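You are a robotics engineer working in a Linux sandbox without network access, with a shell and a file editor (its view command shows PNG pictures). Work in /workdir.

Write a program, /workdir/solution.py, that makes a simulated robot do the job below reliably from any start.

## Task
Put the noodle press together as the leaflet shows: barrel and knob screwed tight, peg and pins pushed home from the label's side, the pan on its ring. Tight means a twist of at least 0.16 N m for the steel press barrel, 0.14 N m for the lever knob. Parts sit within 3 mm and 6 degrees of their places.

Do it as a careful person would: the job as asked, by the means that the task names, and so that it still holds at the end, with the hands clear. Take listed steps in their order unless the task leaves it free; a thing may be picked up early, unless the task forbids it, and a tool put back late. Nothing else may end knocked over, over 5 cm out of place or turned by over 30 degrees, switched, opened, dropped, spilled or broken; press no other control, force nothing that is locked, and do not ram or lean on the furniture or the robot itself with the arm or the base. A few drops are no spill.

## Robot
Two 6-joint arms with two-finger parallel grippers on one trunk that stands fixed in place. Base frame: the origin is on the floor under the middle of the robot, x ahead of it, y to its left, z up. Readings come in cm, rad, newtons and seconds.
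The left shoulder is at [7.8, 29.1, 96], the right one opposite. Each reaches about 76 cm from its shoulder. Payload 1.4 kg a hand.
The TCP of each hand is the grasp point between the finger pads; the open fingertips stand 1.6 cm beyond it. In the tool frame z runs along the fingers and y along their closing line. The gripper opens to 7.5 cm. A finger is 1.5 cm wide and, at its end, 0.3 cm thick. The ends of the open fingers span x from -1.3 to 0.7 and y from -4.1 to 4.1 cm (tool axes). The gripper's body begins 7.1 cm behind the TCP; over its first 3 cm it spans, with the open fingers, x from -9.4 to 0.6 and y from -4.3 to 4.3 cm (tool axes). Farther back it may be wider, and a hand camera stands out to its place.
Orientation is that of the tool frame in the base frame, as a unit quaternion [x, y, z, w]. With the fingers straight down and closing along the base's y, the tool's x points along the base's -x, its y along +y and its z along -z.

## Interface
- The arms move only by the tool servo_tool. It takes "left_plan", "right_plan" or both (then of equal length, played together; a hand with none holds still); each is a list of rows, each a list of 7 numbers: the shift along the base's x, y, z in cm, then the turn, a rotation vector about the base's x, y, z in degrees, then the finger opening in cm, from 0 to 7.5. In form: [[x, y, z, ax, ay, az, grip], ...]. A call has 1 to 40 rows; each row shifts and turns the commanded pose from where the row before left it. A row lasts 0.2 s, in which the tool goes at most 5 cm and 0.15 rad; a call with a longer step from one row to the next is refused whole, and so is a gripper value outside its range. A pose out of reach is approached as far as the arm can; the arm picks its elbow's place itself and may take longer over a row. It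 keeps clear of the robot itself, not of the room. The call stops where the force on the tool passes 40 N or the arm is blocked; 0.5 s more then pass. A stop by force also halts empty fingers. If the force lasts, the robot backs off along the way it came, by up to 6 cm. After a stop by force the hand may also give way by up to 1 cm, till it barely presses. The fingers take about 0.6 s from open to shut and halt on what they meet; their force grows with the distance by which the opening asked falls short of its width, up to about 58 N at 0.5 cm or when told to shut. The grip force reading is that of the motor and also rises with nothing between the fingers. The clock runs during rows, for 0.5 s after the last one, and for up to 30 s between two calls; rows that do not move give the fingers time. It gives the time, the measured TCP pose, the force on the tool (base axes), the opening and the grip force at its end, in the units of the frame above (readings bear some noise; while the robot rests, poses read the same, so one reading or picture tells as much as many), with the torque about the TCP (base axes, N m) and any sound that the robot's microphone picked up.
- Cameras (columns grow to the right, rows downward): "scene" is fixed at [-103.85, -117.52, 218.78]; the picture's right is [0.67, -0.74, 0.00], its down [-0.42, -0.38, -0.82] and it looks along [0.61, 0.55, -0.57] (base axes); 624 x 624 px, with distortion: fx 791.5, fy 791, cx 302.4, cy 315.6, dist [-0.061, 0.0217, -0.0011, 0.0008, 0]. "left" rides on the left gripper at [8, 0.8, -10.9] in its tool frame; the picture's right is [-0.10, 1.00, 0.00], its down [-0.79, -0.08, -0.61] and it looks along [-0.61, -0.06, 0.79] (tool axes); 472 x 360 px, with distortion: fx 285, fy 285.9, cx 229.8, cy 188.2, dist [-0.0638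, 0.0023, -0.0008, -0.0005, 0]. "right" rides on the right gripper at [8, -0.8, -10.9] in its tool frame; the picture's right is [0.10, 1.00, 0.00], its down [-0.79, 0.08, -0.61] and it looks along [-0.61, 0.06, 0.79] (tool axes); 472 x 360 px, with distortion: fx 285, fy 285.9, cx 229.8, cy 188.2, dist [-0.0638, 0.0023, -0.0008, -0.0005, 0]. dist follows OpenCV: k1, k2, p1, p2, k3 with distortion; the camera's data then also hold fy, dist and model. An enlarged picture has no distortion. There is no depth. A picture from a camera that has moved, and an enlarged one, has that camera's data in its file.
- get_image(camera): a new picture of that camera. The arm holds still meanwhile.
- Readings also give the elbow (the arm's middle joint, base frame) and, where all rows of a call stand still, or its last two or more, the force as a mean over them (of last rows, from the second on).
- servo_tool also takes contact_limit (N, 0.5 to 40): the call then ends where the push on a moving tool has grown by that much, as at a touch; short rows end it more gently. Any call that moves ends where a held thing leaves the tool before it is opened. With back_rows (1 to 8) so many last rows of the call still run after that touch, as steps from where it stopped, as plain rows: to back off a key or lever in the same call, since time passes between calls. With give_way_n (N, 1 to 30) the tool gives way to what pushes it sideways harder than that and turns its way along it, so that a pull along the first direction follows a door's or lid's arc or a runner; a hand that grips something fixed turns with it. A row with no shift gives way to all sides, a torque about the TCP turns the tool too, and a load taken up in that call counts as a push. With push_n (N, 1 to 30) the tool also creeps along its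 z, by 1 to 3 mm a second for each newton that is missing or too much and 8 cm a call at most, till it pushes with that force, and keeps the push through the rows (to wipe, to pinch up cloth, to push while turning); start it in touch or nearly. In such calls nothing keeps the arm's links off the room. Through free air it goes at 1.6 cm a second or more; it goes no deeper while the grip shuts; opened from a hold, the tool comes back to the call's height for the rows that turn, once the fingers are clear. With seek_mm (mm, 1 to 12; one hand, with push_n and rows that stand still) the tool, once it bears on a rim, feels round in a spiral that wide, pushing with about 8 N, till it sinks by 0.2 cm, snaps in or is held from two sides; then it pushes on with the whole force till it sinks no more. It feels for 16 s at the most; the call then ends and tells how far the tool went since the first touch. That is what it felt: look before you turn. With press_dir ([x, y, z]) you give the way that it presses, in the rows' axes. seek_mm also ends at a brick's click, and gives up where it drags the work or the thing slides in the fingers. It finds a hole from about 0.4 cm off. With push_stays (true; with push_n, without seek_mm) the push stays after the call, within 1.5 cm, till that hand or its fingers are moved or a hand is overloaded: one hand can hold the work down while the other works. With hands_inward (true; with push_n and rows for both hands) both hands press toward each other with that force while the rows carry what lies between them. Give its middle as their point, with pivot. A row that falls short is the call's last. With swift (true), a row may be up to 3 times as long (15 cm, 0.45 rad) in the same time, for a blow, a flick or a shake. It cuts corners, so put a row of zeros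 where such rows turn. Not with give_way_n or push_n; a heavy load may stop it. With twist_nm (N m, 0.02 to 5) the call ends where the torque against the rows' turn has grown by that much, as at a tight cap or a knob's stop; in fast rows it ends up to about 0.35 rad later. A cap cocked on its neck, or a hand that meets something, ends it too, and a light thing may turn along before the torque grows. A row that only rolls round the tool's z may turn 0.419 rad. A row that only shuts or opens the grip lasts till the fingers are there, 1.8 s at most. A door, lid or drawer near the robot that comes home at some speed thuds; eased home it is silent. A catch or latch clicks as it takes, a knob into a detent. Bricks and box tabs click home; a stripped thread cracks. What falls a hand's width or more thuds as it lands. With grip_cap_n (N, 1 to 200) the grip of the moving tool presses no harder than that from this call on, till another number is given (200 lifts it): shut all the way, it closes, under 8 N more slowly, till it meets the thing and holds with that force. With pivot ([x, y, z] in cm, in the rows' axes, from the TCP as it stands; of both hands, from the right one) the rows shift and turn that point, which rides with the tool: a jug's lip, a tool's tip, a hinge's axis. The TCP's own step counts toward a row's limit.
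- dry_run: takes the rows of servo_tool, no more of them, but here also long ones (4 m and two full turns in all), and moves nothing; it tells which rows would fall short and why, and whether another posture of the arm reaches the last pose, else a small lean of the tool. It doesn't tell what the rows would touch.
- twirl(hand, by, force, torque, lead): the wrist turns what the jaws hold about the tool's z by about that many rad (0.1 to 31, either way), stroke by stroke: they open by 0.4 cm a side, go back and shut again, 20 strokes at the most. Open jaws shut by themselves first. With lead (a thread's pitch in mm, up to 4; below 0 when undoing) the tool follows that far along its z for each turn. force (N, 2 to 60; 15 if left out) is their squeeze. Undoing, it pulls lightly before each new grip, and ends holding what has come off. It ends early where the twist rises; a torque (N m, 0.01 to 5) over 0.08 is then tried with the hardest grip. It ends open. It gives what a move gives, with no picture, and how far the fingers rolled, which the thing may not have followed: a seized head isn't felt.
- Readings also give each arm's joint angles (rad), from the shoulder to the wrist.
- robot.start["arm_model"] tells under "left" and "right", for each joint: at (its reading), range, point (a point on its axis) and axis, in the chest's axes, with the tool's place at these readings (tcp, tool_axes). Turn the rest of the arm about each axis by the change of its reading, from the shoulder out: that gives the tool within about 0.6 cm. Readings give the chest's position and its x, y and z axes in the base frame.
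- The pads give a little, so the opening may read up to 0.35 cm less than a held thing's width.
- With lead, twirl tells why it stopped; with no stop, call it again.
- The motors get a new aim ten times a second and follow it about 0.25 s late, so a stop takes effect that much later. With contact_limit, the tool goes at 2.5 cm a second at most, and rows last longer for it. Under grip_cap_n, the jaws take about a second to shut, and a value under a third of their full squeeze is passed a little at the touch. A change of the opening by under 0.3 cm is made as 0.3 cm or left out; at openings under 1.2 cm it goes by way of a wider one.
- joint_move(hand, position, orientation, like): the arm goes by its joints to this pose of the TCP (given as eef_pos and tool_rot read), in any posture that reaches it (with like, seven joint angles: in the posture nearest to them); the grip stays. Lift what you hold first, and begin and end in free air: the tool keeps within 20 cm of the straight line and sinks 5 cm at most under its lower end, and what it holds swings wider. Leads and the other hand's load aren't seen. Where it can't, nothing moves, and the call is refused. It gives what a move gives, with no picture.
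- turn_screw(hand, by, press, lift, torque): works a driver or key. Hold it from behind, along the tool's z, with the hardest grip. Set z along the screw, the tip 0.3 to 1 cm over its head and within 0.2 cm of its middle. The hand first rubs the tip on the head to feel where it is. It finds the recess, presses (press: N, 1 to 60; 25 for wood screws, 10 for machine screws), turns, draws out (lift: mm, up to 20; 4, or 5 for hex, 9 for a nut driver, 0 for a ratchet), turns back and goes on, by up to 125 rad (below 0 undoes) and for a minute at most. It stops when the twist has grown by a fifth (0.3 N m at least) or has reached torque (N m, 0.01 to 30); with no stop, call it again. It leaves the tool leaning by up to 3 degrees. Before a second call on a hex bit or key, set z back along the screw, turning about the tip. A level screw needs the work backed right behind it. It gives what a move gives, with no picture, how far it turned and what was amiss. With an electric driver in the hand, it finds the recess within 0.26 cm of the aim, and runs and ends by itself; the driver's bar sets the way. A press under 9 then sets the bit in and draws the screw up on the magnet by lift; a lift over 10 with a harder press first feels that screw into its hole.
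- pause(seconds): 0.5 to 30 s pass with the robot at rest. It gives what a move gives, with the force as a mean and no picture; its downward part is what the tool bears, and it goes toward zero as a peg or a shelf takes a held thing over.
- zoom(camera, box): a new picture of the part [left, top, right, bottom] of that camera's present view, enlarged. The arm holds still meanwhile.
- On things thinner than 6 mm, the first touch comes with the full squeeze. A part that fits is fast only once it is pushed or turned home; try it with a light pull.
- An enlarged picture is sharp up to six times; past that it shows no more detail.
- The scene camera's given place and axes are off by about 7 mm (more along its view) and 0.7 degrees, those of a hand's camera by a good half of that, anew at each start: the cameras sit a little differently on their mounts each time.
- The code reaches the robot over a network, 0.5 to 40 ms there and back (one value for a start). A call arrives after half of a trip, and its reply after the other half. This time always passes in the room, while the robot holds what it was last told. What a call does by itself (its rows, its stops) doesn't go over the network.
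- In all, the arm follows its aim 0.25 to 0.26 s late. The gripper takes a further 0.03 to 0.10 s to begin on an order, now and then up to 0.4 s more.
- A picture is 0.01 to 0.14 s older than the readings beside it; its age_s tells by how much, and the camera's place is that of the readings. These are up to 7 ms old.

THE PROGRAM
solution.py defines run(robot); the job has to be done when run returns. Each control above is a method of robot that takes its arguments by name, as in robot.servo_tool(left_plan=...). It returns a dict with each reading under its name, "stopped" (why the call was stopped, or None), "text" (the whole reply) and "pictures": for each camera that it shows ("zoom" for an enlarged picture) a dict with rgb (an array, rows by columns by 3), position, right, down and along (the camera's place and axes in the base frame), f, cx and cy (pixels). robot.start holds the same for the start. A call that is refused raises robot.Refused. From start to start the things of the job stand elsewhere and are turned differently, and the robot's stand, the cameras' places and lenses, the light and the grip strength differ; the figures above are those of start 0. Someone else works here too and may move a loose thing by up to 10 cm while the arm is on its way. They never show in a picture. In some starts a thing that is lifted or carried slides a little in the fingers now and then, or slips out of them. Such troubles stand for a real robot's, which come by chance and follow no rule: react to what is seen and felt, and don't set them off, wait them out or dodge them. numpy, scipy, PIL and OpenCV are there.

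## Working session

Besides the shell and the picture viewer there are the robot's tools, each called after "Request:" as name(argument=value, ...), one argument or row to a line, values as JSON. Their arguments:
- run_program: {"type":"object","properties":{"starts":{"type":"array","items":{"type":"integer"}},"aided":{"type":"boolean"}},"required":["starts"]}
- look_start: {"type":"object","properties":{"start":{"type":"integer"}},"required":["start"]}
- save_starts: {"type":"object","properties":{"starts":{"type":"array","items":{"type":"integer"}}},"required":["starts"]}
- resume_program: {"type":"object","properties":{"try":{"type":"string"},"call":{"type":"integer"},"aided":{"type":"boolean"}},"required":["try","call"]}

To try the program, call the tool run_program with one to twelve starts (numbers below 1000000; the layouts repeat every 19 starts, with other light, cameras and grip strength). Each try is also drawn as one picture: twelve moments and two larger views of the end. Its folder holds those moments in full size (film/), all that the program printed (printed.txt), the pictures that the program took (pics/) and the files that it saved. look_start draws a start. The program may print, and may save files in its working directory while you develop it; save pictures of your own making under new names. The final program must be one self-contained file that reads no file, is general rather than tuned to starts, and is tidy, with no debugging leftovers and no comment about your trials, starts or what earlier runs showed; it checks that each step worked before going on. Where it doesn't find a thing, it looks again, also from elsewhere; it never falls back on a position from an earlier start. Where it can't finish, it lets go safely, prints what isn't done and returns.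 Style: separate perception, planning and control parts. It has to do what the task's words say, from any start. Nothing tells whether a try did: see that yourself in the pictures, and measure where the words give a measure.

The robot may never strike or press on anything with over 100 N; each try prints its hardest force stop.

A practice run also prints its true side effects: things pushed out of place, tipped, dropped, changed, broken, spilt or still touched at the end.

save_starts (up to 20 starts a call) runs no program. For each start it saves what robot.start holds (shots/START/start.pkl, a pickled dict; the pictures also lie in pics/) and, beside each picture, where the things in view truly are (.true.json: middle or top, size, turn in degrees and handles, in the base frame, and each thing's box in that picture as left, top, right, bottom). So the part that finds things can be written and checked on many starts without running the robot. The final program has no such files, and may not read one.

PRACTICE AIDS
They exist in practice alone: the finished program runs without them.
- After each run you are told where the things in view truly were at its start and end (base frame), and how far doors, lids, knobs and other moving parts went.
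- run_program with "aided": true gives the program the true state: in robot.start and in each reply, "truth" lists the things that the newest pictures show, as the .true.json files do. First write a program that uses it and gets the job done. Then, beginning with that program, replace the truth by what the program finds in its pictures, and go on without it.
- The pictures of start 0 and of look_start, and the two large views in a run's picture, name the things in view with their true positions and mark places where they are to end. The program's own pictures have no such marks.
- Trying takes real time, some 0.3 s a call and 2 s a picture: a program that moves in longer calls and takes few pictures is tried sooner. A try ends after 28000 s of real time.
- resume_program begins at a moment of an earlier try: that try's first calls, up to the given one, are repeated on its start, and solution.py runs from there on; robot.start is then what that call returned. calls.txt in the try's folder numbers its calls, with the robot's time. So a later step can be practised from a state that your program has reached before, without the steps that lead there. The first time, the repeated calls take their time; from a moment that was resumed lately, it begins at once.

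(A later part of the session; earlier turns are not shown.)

```bash
cd /workdir && wc -l src/* dev/*
```

```text
     293 src/a_geometry.py
     127 src/b_kinematics.py
     404 src/c1_vision.py
     229 src/c2_finder.py
      79 src/d_room.py
     668 src/e_plan.py
     211 src/f_control.py
     564 src/g_job.py
      23 dev/base.py
      23 dev/base2.py
       5 dev/build.py
  685066 dev/cal.pkl
      17 dev/exp1.py
      32 dev/exp2.py
      31 dev/exp3.py
      36 dev/exp_k.py
      19 dev/exp_settle.py
      14 dev/exp_survey.py
      13 dev/exp_trunk.py
      32 dev/fake.py
      26 dev/fakejob.py
      87 dev/geo.py
      93 dev/hooks.py
      44 dev/kin.py
   16524 dev/leaflet.png
      16 dev/lib.py
      18 dev/models0.py
      13 dev/off.py
      77 dev/shapefit.py
      10 dev/sub.py
       3 dev/sum.sh
      15 dev/truth.py
  704812 total
```

```bash
cd /workdir && cat src/g_job.py
```

```text
# ======================================================================================
# The job
# ======================================================================================

WEIGHTS = {"die": 2.2, "barrel": 2.2, "pan": 1.5, "upright": 0.6, "lever": 0.6, "plunger": 0.5}
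TIGHT = 0.38
PLAY = {"upright": spread6(0.03, (0.6, 0.6, 0.5)), "plunger": spread6(0.04, (0.3, 0.3, 2.5)),
        "lever": spread6((0.15, 0.06, 0.04), (0.5, 0.2, 0.4))}
SEATED_SPREAD = {"peg": spread6((0.05, 0.8, 0.05), 0.5), "pin": spread6((0.08, 0.8, 0.08), 0.8)}


def say(*words):
    print(*words)


class Job:
    def __init__(self, robot):
        self.rig, self.room = Rig(robot), Room()
        self.arms = self.rig.arms
        self.planner = Planner(self.room, self.arms)

    # ---- moving about

    def go(self, arm, q):
        other = self.rig.other(arm)
        if not arm.held and arm.width > arm.grip + 1:
            self.rig.set_grip(arm, arm.grip)
        try:
            corners = self.planner.path(arm, q, other.joints())
        except Stuck:
            if np.abs(other.joints() - PARKED).max() < 0.1:
                raise
            self.park(other)
            corners = self.planner.path(arm, q, other.joints())
        self.rig.travel(arm, corners)

    def park(self, arm):
        if np.abs(arm.joints() - PARKED).max() > 0.1:
            self.rig.travel(arm, self.planner.path(arm, PARKED, self.rig.other(arm).joints()))

    def rise(self, arm):
        """Bring the hand above all that may stand on the bench, by the way that it has most room on."""
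        tool, lid = arm.tool(), Space(arm, [(UNSEEN, np.eye(4), 0.0)], None, arm.width)
        if lid.gaps(arm.joints()) > 1.0:
            return
        known = self.planner.space(arm, arm.width, other=self.rig.other(arm).joints(), load=True, unseen=False)
        q = arm.joints() + self.planner.random.normal(size=(3000, 6)) * (0.15, 0.4, 0.4, 0.5, 0.3, 0.3)
        q = q[known.room(q) > 0.1]
        q = q[np.minimum(lid.gaps(q), known.gaps(q)) > 1.5]
        costs = norm((arm.calibration.forward(q) - tool)[:, :2, 3]) + 4 * norm(q - arm.joints())
        for goal in q[np.argsort(costs)[:40]]:
            gaps = known.gaps(straight(arm.joints(), goal))
            if gaps.min() > min(gaps[0] - 0.1, FREE):
                return self.rig.travel(arm, [arm.joints(), goal])
        self.rig.travel(arm, find_path(known, arm.joints(), q[costs.argmin()] if len(q) else PARKED))

    def begin_way(self, arm, way):
        """Go to the first pose of a way, with the other arm clear of all of it."""
        other, q = self.rig.other(arm), arm.calibration.inverse(way)
        if np.isnan(q).any():
            raise Stuck("out of the %s arm's reach" % arm.hand)
        space = self.planner.space(arm, 7.5, self.room.bodies, other.joints(), load=True)
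        if space.gaps(q, bench=False).min() < 2.0:
            self.park(other)
        self.go(arm, q[0])

    # ---- looking

    def survey(self, count, area=REACH_AREA):
        """Pictures of an area of the bench, taken from above all that may stand on it."""
        pictures = []
        for arm in self.arms.values():
            points = area[SIDE[arm.hand] * (area[:, 1] - 14) > -10 - 20 * (len(area) < 500)]
            if len(points) and not arm.held:
                self.park(self.rig.other(arm))
                arm.grip = 0.0
                for q in self.planner.survey(arm, at_height(points[::len(points) // 250 + 1], BENCH), count):
                    self.go(arm, q)
                    pictures.append(self.rig.picture(arm.hand))
        return pictures

    def study_stand(self, pose, count=6):
        """Pictures of the stand from many postures of each arm."""
        pictures = []
        for arm in list(self.arms.values())[::-1]:
            self.park(self.rig.other(arm))
            shun = []
            for along in np.resize([-5.0, 0.0, 5.0], count):
                self.go(arm, self.planner.view(arm, apply(pose, [(along, 0, 10)]), (22, 45), shun[-2:], lowest=25, roam=True))
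                pictures.append(self.rig.picture(arm.hand))
                shun.append(pictures[-1].pose()[:3, 2])
        return pictures

    def take_stock(self):
        """Calibrate the arms on the stand, then find the bench and all things on it."""
        room = self.room
        for _ in range(3):
            overview = self.survey(9)
            guesses = rough_stands(overview)
            if not guesses:
                continue
            closer = self.study_stand(guesses[0])
            stand, agreement = calibrate(closer, rough_stands(closer) + guesses)
            say("calibrated", agreement)
            if agreement.min() > 0.4 and agreement.mean() > 0.58:
                break
        else:
            raise Stuck("the stand can't be made out")
        if any(m.count > 100 and m.quality < 0.3 for m in adjust(closer + overview, [stand])):
            say("survey anew")
            overview = self.survey(9)
        pictures = closer + overview
        room.stand, room.bodies = stand, [stand]
        room.map_bench(Finder(pictures, [stand]).bench())
        room.seek(pictures, upset=False)
        adjust(pictures, room.bodies)

    def search(self):
        """Look for missing things: first around their last places, then all over the bench."""
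        room = self.room
        for count in (3, 4, 9, 9):
            if not room.missing:
                return
            say("search", room.missing, count)
            for arm in self.arms.values():
                self.rise(arm)
            area = REACH_AREA
            if room.last_seen and count < 9:
                area = area[norm(area[:, None] - np.array(room.last_seen)[:, :2]).min(1) < 5 * count]
            pictures = self.survey(count, area)
            room.check(pictures)
            room.seek(pictures, upset=True)
            say("found", [(b.kind, place_of(b.pose()), b.pose()[2, 2].round(2)) for b in room.bodies[-2:]])
        if room.missing:
            raise RuntimeError("can't find the " + " and the ".join(room.missing))

    def refind(self, body, pictures, spread=0.6, angle=4.0):
        """Fit a thing on the bench anew; tells how far it was off, in cm."""
        before = body.pose()
        for widen in (1, 3):
            stand_on_bench(body, before, on_top(spread * widen, angle * widen))
            quality, count = fit(pictures, [body], self.room.bodies)[body]
            say("refind", body.kind, round(quality, 2), count, body.error.value[[0, 1, 5]])
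            if quality > 0.45 and count > 25:
                break
        else:
            stand_on_bench(body, before, on_top(spread, angle))
            self.room.lose(body)
        self.room.check(pictures)
        if self.room.missing:
            raise Stuck("the %s is not where it was" % self.room.missing[0])
        return norm(apply(body.pose(), body.shape.skin) - apply(before, body.shape.skin)).max()

    def look_at(self, arm, body, spread=0.6, angle=4.0):
        points = apply(body.pose(), body.shape.middle + 0.7 * (body.shape.skin[::5] - body.shape.middle))
        near = 13 + body.shape.radius
        self.go(arm, self.planner.view(arm, points, (near, near + 15), but=[body], other=self.rig.other(arm).joints()))
        return self.refind(body, [self.rig.picture(arm.hand)], spread, angle)

    # ---- taking and putting down

    def grip(self, transfer):
        arm, body = transfer.arm, transfer.body
        arm.grip = opening(transfer.width)
        self.begin_way(arm, bench_ways(body.pose() @ transfer.grasp)[:3])
        if self.refind(body, [self.rig.picture(arm.hand)]) > 1.5:
            self.room.lose(body)
            raise Stuck("the %s has moved" % body.kind)
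        way = bench_ways(body.pose() @ transfer.grasp)
        self.rig.glide(arm, way[1])
        self.rig.glide(arm, way[2], pace=0.8)
        self.rig.settle(arm, way[2], within=0.16, angle=2.0, along=0.13, tries=3)
        self.rig.set_grip(arm, 0.0)
        say("grip", body.kind, arm.hand, arm.width, pose_error(arm.tool(), way[2]))
        if not transfer.width - 0.55 < arm.width < transfer.width + 0.3:
            self.rig.set_grip(arm, opening(transfer.width))
            self.rig.glide(arm, way[0])
            raise Stuck("missed the " + body.kind)

    def pick(self, transfer):
        arm, body = transfer.arm, transfer.body
        self.grip(transfer)
        off = untwist(inv(arm.tool()) @ body.pose() @ transfer.grasp) * (1, 0, 1, 0, 1, 0)
        body.put(twist(off), HELD_SPREAD, inv(transfer.grasp), arm)
        arm.held, arm.weight, arm.held_width = body, WEIGHTS.get(body.kind, 0.2), transfer.width
        self.rig.glide(arm, moved(arm.tool(), 3.5 * Z), pace=0.9)

    def check_hold(self, arm, pictures):
        """See how the part sits in the fingers; tells how far it has slid, in cm."""
        body = arm.held
        before = body.local()
        quality = fit_held(pictures, body, self.room.bodies)
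        slid = norm(apply(body.local(), body.shape.skin) - apply(before, body.shape.skin)).max()
        say("hold" if slid < 0.7 else "SLID", body.kind, quality, slid, untwist(body.local() @ inv(before)), "down", -arm.tool()[2, :3])
        return slid

    def let_go(self, arm, room=2.2, back=5.5):
        self.rig.relax(arm)
        arm.held = None
        self.rig.set_grip(arm, min(arm.width + room, 7.5))
        self.rig.glide(arm, backed(arm.tool(), back))

    def put_down(self, arm, spot):
        body = arm.held
        self.begin_way(arm, bench_ways(spot @ inv(body.local()))[::-1])
        self.check_hold(arm, [self.rig.picture(arm.hand)])
        tool, foot = spot @ inv(body.local()), apply(body.local(), np.zeros(3))
        self.rig.glide(arm, moved(tool, 0.6 * Z))
        self.rig.settle(arm, moved(tool, 0.6 * Z), foot, within=0.4, angle=0.8, along=0.2, tries=3)
        self.rig.glide(arm, moved(arm.tool(), (tool[2, 3] - arm.tool()[2, 3] - 0.25) * Z), pace=0.3, free=False)
        stand_on_bench(body, moved(spot, np.r_[(arm.tool() - tool)[:2, 3], 0]), on_top(0.3, 3))
        self.let_go(arm)
        self.refind(body, [self.rig.picture(arm.hand)])

    def put_away(self, arm):
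        transfer = self.planner.relay(arm.held, self.next_step(arm.held), place_of(self.room.stand.pose())[None])
        if transfer is None:
            raise Stuck("no place for the " + arm.held.kind)
        self.put_down(arm, transfer.spot)

    def next_step(self, body):
        return next(s for s in STEPS if s.kind == body.kind and s.name not in self.room.seated)

    def pull_nearer(self, body, arm, way, touch):
        arm.grip = 0.0
        self.begin_way(arm, way)
        before = body.middle()
        if self.refind(body, [self.rig.picture(arm.hand)]) > 1.5:
            raise Stuck("the %s has moved" % body.kind)
        way = moved(way, body.middle() - before)
        pull = (way[3] - way[1])[:3, 3]
        self.rig.glide(arm, moved(way[1], 0.6 * Z), pace=0.8)
        self.rig.settle(arm, moved(way[1], 0.6 * Z), touch, within=0.25, angle=3.0, along=0.3, tries=3)
        for tool, force in ((way[1], -3.5 * Z), (way[3], -3.5 * Z + 1.5 * unit(pull))):
            self.rig.press({arm: (self.rig.line(arm, [moved(tool, -0.2 * Z)], 0.6), arm.wrench(force, touch))})
            say("pull", body.kind, arm.hand, pose_error(tool, arm.tool(), touch)[:3], arm.force)
        stand_on_bench(body, moved(body.pose(), pull), on_top(1.0, 10))
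        self.rig.relax(arm)
        self.rig.glide(arm, moved(arm.tool(), 4 * Z))
        self.refind(body, [self.rig.picture(arm.hand)], 1.0, 10)

    def relay(self, body, keep_out, waiting=()):
        """Put a part elsewhere on the bench; failing that, move one that hems it in, or pull it nearer."""
        for leeway in (0.0, 0.35, 0.7):
            transfer = self.planner.relay(body, self.next_step(body), keep_out, waiting, leeway)
            if transfer:
                say("relay", body.kind, transfer.arm.hand, place_of(transfer.spot), transfer.cost, leeway)
                self.pick(transfer)
                return self.put_down(transfer.arm, transfer.spot)
            if leeway == 0.35:
                blockers = [b for b in self.planner.blockers(body) if b not in waiting]
                if blockers:
                    return self.relay(blockers[0], keep_out, (*waiting, body))
                slide = self.planner.slide(body)
                if slide:
                    return self.pull_nearer(body, *slide)
        raise Stuck("no way to take the " + body.kind)

    # ---- moving the stand

    def drag(self, transfer, places):
        """Slide the stand by its post, stretch by stretch, with a look after each."""
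        arm, stand = transfer.arm, self.room.stand
        self.grip(transfer)
        grasp = inv(stand.pose()) @ arm.tool()
        for stretch in np.array_split(places[1:], len(places) // 7 + 1) + [places[-1:]]:
            try:
                path = self.rig.line(arm, bench_poses(stretch) @ grasp, pace=1.5)
                tools = arm.calibration.forward(np.vstack([arm.joints(), path]))
                self.rig.press({arm: (path, sliding_wrenches(tools @ inv(grasp), tools[:, :3, 3])[1:])})
            except Stuck:
                break
            finally:
                stand_on_bench(stand, on_bench(*place_of(arm.tool() @ inv(grasp))), on_top(0.7, 4, lean=1.0))
            quality, _ = fit([self.rig.picture(arm.hand)], [stand], self.room.bodies)[stand]
            say("drag lag", pose_error(arm.tool(), tools[-1]), arm.width, quality, stand.error.value)
            place = place_of(stand.pose())
            stand_on_bench(stand, on_bench(*place), on_top(0.7, 4))
            grasp = inv(stand.pose()) @ arm.tool()
            if (quality < 0.35 or norm((place - stretch[-1])[:2]) + 15 * abs(wrap(place[2] - stretch[-1][2])) > 4
                    or norm(grasp[:3, 3] - transfer.grasp[:3, 3]) > 0.9 or arm.width > transfer.width + 0.35):
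                break
        self.let_go(arm)
        self.refind(stand, [self.rig.picture(arm.hand)])

    def place_stand(self):
        for _ in range(20):
            if self.planner.stand_is_placed():
                return
            places, blocking = self.planner.stand_route()
            blocking = blocking or self.planner.shadowed()
            say("route", places[0], len(places), [b.kind for b in blocking])
            if blocking:
                self.relay(blocking[0], places)
            else:
                self.drag(*self.planner.strokes(places, first_only=True)[0])

    # ---- putting a part into the press

    def fetch(self, step):
        for _ in range(5):
            bodies = [b for b in self.room.loose() if b.kind == step.kind]
            transfers = [t for t in (self.planner.direct(b, step) for b in bodies) if t]
            if transfers:
                transfer = min(transfers, key=lambda t: t.cost)
                say("fetch", step.name, transfer.arm.hand, transfer.cost, transfer.grasp[:3, 2])
                self.pick(transfer)
                return transfer.arm
            self.relay(bodies[0], place_of(self.room.stand.pose())[None])
        raise Stuck("no grasp of the %s reaches the press" % step.kind)

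    def watch(self, arm, step, like, point=None):
        """Bring the other hand's camera to where it sees the part meet the press, or a point of the press."""
        other, stand = self.rig.other(arm), self.room.stand
        way = self.way(step, arm.held, like) if arm.held else np.array([arm.tool()] * 2)
        tip = apply(stand.pose(), apply(step.way[1], step.tip) if point is None else point)
        points = tip - np.outer([0.0, 0.7, 1.7], stand.pose()[:3, :3] @ step.inward)
        other.grip = 0.0
        shun = [unit(tip - (way[1] @ arm.camera)[:3, 3]), 0.6 * stand.pose()[:3, :3] @ step.inward]
        but = [self.room.seated.get(step.name)]
        self.go(other, self.planner.view(other, points, (16, 40), shun, but, arm.calibration.inverse(way)))

    def measure(self, arm, step, body, spread, pictures=None):
        """Fit the press, the parts that guide a step, and its own part, all as one arm sees them."""
        other, stand = self.rig.other(arm), self.room.stand
        pictures = pictures or [self.rig.picture(arm.hand), self.rig.picture(other.hand)]
        other.stance.slack.spread = spread6(0.3, 0.4)
        stand_on_bench(stand, on_bench(*place_of(stand.pose())), spread6((0.4, 0.4, 0.2), (0.3, 0.3, 1.5)))
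        body.loosen(spread)
        guides = [self.room.seated[name] for name in step.guides]
        found = fit(pictures, [stand, *guides, body], self.room.bodies, [other.stance.slack])
        say("measure", [(round(q, 2), n) for q, n in found.values()], "stand", stand.error.value, "part", body.error.value,
            "slack", other.stance.slack.value, "guides", self.guidance(step))
        if found[stand][0] < 0.45:
            self.room.lose(stand)
            raise Stuck("the stand is not where it was")
        return found[body][0]

    def guidance(self, step):
        """How far the parts that guide a step stand off their places, where its part meets them."""
        tip = apply(step.way[1], step.tip)
        guides = [self.room.seated[name] for name in step.guides]
        offset = sum((apply(b.pivot @ twist(b.error.value) @ inv(b.pivot), tip) - tip for b in guides), np.zeros(3))
        return offset / max(len(guides), 1)

    def line_up(self, arm, step):
        """Bring the held part to wait before its place; gives the turn of it that was chosen."""
        stand, body, other = self.room.stand, arm.held, self.rig.other(arm)
        for _ in range(3):
            costs = self.planner.seat_costs(arm, step, body, inv(body.local())[None], np.array([arm.held_width]),
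                                            stand.pose(), leeway=0.7 if step.kind in DRIVEN else 0.3)[0]
            say("line up", step.name, costs.min())
            if np.isinf(costs.min()):
                break
            like = SYMMETRY[step.kind][costs.argmin()]
            self.begin_way(arm, stand.pose() @ step.route @ like @ inv(body.local()))
            self.watch(arm, step.stages[0], like)
            pictures = [self.rig.picture(arm.hand), self.rig.picture(other.hand)]
            if self.check_hold(arm, pictures) < 1.2:
                self.measure(arm, step.stages[0], body, HELD_SPREAD, pictures)
                return like
        self.put_away(arm)
        raise Stuck("the %s sits badly in the fingers" % body.kind)

    def aim(self, arm, step, like, aside=np.zeros(3)):
        """Bring the held part to hover right before its place."""
        stand, body = self.room.stand, arm.held
        for _ in range(3):
            inward, tip = stand.pose()[:3, :3] @ step.inward, apply(body.local() @ inv(like), step.tip)
            target = moved(self.way(step, body, like)[1], aside)
            if norm(pose_error(arm.tool(), target)[:3]) > 0.5:
                self.rig.glide(arm, target, pace=0.6)
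            self.rig.settle(arm, target, tip, within=0.07, angle=0.8, axis=inward, along=0.2)
            self.measure(arm, step, body, 0.5 * HELD_SPREAD)
            miss = pose_error(arm.tool(), moved(self.way(step, body, like)[1], aside), tip)
            say("miss", in_stand(self, miss[:3]), in_stand(self, miss[3:]) / DEG)
            if norm(np.cross(miss[:3], inward)) < 0.12 and norm(miss[3:]) < 1.5 * DEG:
                break

    def way(self, step, body, like):
        """The tool's poses on a held part's way into the press."""
        return self.room.stand.pose() @ moved(step.way, self.guidance(step)) @ like @ inv(body.local())

    def push_in(self, arm, step, like, firm=4.0):
        """Advance the part with as much force as it takes; gives how far it stays short of its seat."""
        inward, tip = self.room.stand.pose()[:3, :3] @ step.inward, apply(arm.held.local() @ inv(like), step.tip)
        goal, force = self.way(step, arm.held, like)[-1], 0.0
        miss = pose_error(arm.tool(), goal, tip)[:3]
        for _ in range(24):
            before = miss @ inward
            entered = before < step.depth - 0.4
            aim = max(before - 1.2 if entered else step.depth - 0.8, -0.25)
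            target = moved(goal, -aim * inward) if entered else moved(arm.tool(), miss - aim * inward)
            self.rig.press({arm: (self.rig.line(arm, [target], 0.4), arm.wrench(force * inward, tip))})
            miss = pose_error(arm.tool(), goal, tip)[:3]
            short = miss @ inward
            say("push", round(force, 1), "at", in_stand(self, -miss), in_stand(self, pose_error(goal, arm.tool())[3:]) / DEG, "F", in_stand(self, arm.force))
            most = firm if short < 0.2 else 24.0 if short < step.depth - 0.4 else 12.0
            astray = short > step.depth - 0.4 and norm(np.cross(miss, inward)) > 0.25
            if before - short < 0.1 and (astray or force >= most) or short < 0.3 and not firm:
                break
            force = np.clip(force + min(5 * (short - aim - 0.15), 4) + 4 * (short < 0.2), 0, max(most, force))
        return short

    def back_up(self, arm, step, like):
        """Bring the other hand's fingertips to the far face of the press; gives its pose and their point."""
        other, stand = self.rig.other(arm), self.room.stand
        way, inward = self.way(step, arm.held, like), stand.pose()[:3, :3] @ step.inward
        tool, touch = self.planner.backing(other, step, arm.calibration.inverse(way[1:]))
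        other.grip = BACKINGS[step.name][1]
        self.go(other, other.calibration.inverse(moved(tool, 4.0 * inward)))
        self.rig.glide(other, moved(tool, 1.5 * inward), pace=0.8)
        other.stance.slack.spread = spread6(0.3, 0.4)
        seen = fit([self.rig.picture(other.hand)], [stand, *self.room.seated.values()], self.room.bodies, [other.stance.slack], fixed=True)
        say("backer", [(round(q, 2), n) for q, n in seen.values()], other.stance.slack.value, (inv(stand.pose()) @ tool)[:3, :3].T.ravel())
        tool = tool @ inv(twist(other.stance.slack.value))
        self.rig.glide(other, moved(tool, 0.3 * inward), pace=0.5)
        self.rig.settle(other, moved(tool, 0.2 * inward), touch, within=0.25, angle=2.0, axis=inward, along=0.15, tries=3)
        return tool, touch

    def drive(self, arm, step, like):
        """Push a peg or pin in while the other hand pushes back; gives how far it stays short of its seat."""
        other, body = self.rig.other(arm), arm.held
        inward, tip = self.room.stand.pose()[:3, :3] @ step.inward, apply(body.local() @ inv(like), step.tip)
        goal = self.way(step, body, like)[-1]
        tool, touch = self.back_up(arm, step, like)
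        force, balance, sliding = 0.0, 0.0, 0.0
        short = pose_error(arm.tool(), goal, tip)[:3] @ inward
        try:
            for _ in range(50):
                before, target = short, moved(goal, -max(short - (0.7 if short > step.depth else 0.5), -0.3) * inward)
                self.rig.press({arm: (self.rig.line(arm, [target], 0.3), arm.wrench(force * inward, tip)),
                                other: (other.joints()[None], other.wrench(-max(force + balance, 0) * inward, touch))})
                miss = pose_error(arm.tool(), goal, tip)[:3]
                yielded = pose_error(tool, other.tool(), touch)[:3] @ inward
                short = miss @ inward + yielded * (force > 3)
                say("drive", force, balance, "at", in_stand(self, -miss), in_stand(self, pose_error(goal, arm.tool())[3:]) / DEG, "F", in_stand(self, arm.force),
                    "back", in_stand(self, pose_error(tool, other.tool(), touch)[:3]), "F", in_stand(self, other.force))
                balance = np.clip(balance + 4 * (yielded - np.clip(yielded, -0.15, 0.15)) * (force > 0), -3, 5)
                most = max(sliding + 6, 12) if short < 0.25 else 30 if short < step.depth - 1.0 else 18
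                stalled = before - short < 0.2
                if stalled and force >= most or norm(np.cross(miss, inward)) > 0.8 or yielded > 1.2:
                    break
                force, sliding = force + 2.0 * stalled, force if short > 0.5 else sliding
        except Halted:
            pass
        self.rig.relax(arm, other)
        self.rig.glide(other, moved(other.tool(), 4.0 * inward), free=False)
        return short

    def screw(self, arm, step, like):
        """Turn the part on stroke by stroke till it withstands the tightening torque."""
        body = arm.held
        goal = self.way(step, body, like)[-1]
        seat, grasp, down = goal @ body.local(), inv(body.local()), np.r_[-3 * Z, 0, 0, 0]
        self.park(self.rig.other(arm))
        back, on = self.planner.roll_range(arm, goal, arm.held_width + 1.2, [body])
        say("range", back, on)

        def rolled():
            return wrap(yaw_of(goal) - yaw_of(arm.tool()) - (back + on) / 2) + (back + on) / 2

        def arc(start, end, pace, height):
            angles = np.linspace(start, end, int(abs(end - start) / pace) + 2)
            return arm.calibration.inverse(np.array([moved(seat @ turn(Z, -a) @ grasp, height * Z) for a in angles]))

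        def stroke(angles, **stops):
            """Turn on through some angles; tells whether the torque has come."""
            height = (arm.tool() - goal)[2, 3]
            for start, end in zip(angles, angles[1:]):
                self.rig.press({arm: (arc(start, end, 0.05, height)[1:], down)}, **stops)
                log("stroke")
                if norm((arm.tool() - goal)[:2, 3]) > 1.0:
                    raise Halted("the fingers walk off")
                if arm.torque[2] > TIGHT:
                    return True
            return False

        def regrip(angle):
            self.rig.relax(arm)
            self.rig.set_grip(arm, arm.held_width + 1.2)
            self.rig.follow({arm: arc(rolled(), angle, 0.12, 0.3)})
            self.rig.set_grip(arm, 0.0)

        def log(n):
            say(n, 'at', pose_error(goal, arm.tool())[:3], 'roll %.3f' % rolled(), 'F', arm.force, 'T', arm.torque, 'w', arm.width)

        self.rig.glide(arm, moved(goal, (step.depth - 0.3) * Z), pace=0.3, free=False)
        arm.weight = 0.0
        for _ in range(16):
            try:
                if stroke(np.linspace(rolled(), on, 4), twist_nm=0.2):
                    return
            except Halted:
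                regrip(max(back, rolled() - 0.6))
                if stroke(rolled() + 0.03 * np.arange(12)):
                    return
            regrip(back)
        raise Stuck("the %s does not tighten" % body.kind)

    def enter(self, arm, step, like, last):
        """Take the held part through one stage of its way, with new aims as long as it stays on the rim."""
        for attempt in range(4):
            inward = self.room.stand.pose()[:3, :3] @ step.inward
            self.aim(arm, step, like, np.cross(inward, self.planner.random.normal(size=3)) * 0.04 * attempt)
            short = self.drive(arm, step, like) if step.kind in DRIVEN else self.push_in(arm, step, like, 4.0 * last)
            say("inserted", step.name, "short by", short)
            if short < max(step.depth - (1.0 if step.kind in DRIVEN else 0.45), 0.25):
                return
            self.rig.glide(arm, moved(arm.tool(), (short - step.depth - 0.5) * inward), pace=0.3, free=False)
            self.watch(arm, step, like)
        raise Stuck("the %s does not go in" % step.name)

    def inspect(self, arm, step, like):
        """Let go of a part in the press and look at it; gives its twist off its seat."""
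        body = arm.held
        body.put(step.seat, np.ones(6), like, self.room.stand)
        self.room.seated[step.name] = body
        self.let_go(arm, 0.9, 4.0)
        if step.kind in SCREWED + DRIVEN:
            self.watch(arm, step, like, apply(step.seat, body.shape.middle if step.kind in SCREWED else np.zeros(3)))
        self.measure(arm, step, body, SEATED_SPREAD.get(step.kind, spread6(0.3, 3)))
        off = untwist(inv(step.seat) @ body.local() @ inv(like))
        say("inspect", step.name, off[:3], off[3:] / DEG)
        return off

    def install(self, step):
        arm = next((a for a in self.arms.values() if a.held), None) or self.place_stand() or self.fetch(step)
        body, like = arm.held, self.line_up(arm, step)
        if step.kind in SCREWED:
            self.aim(arm, step, like)
            self.screw(arm, step, like)
        else:
            for stage in step.stages:
                if stage is not step.stages[0]:
                    self.watch(arm, stage, like)
                self.enter(arm, stage, like, stage is step)
        self.inspect(arm, step, like)
        body.put(step.seat, PLAY.get(step.kind, spread6(0.04, 0.3)), like, self.room.stand)

    # ---- the whole job

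    def recover(self):
        """Press on nothing any more, and notice what has left the fingers."""
        self.rig.relax(*self.arms.values())
        for arm in self.arms.values():
            if arm.held and arm.width < arm.held_width - 0.6:
                self.room.lose(arm.held)
                arm.held = None

    def persist(self, action, *arguments, tries=8):
        self.planner.unrest = 0.0
        for attempt in range(tries):
            try:
                self.search()
                return action(*arguments)
            except (Stuck, self.rig.robot.Refused) as trouble:
                say("TROUBLE", trouble)
                self.planner.unrest += 0.5
                if attempt == tries - 1:
                    raise
                self.recover()
```

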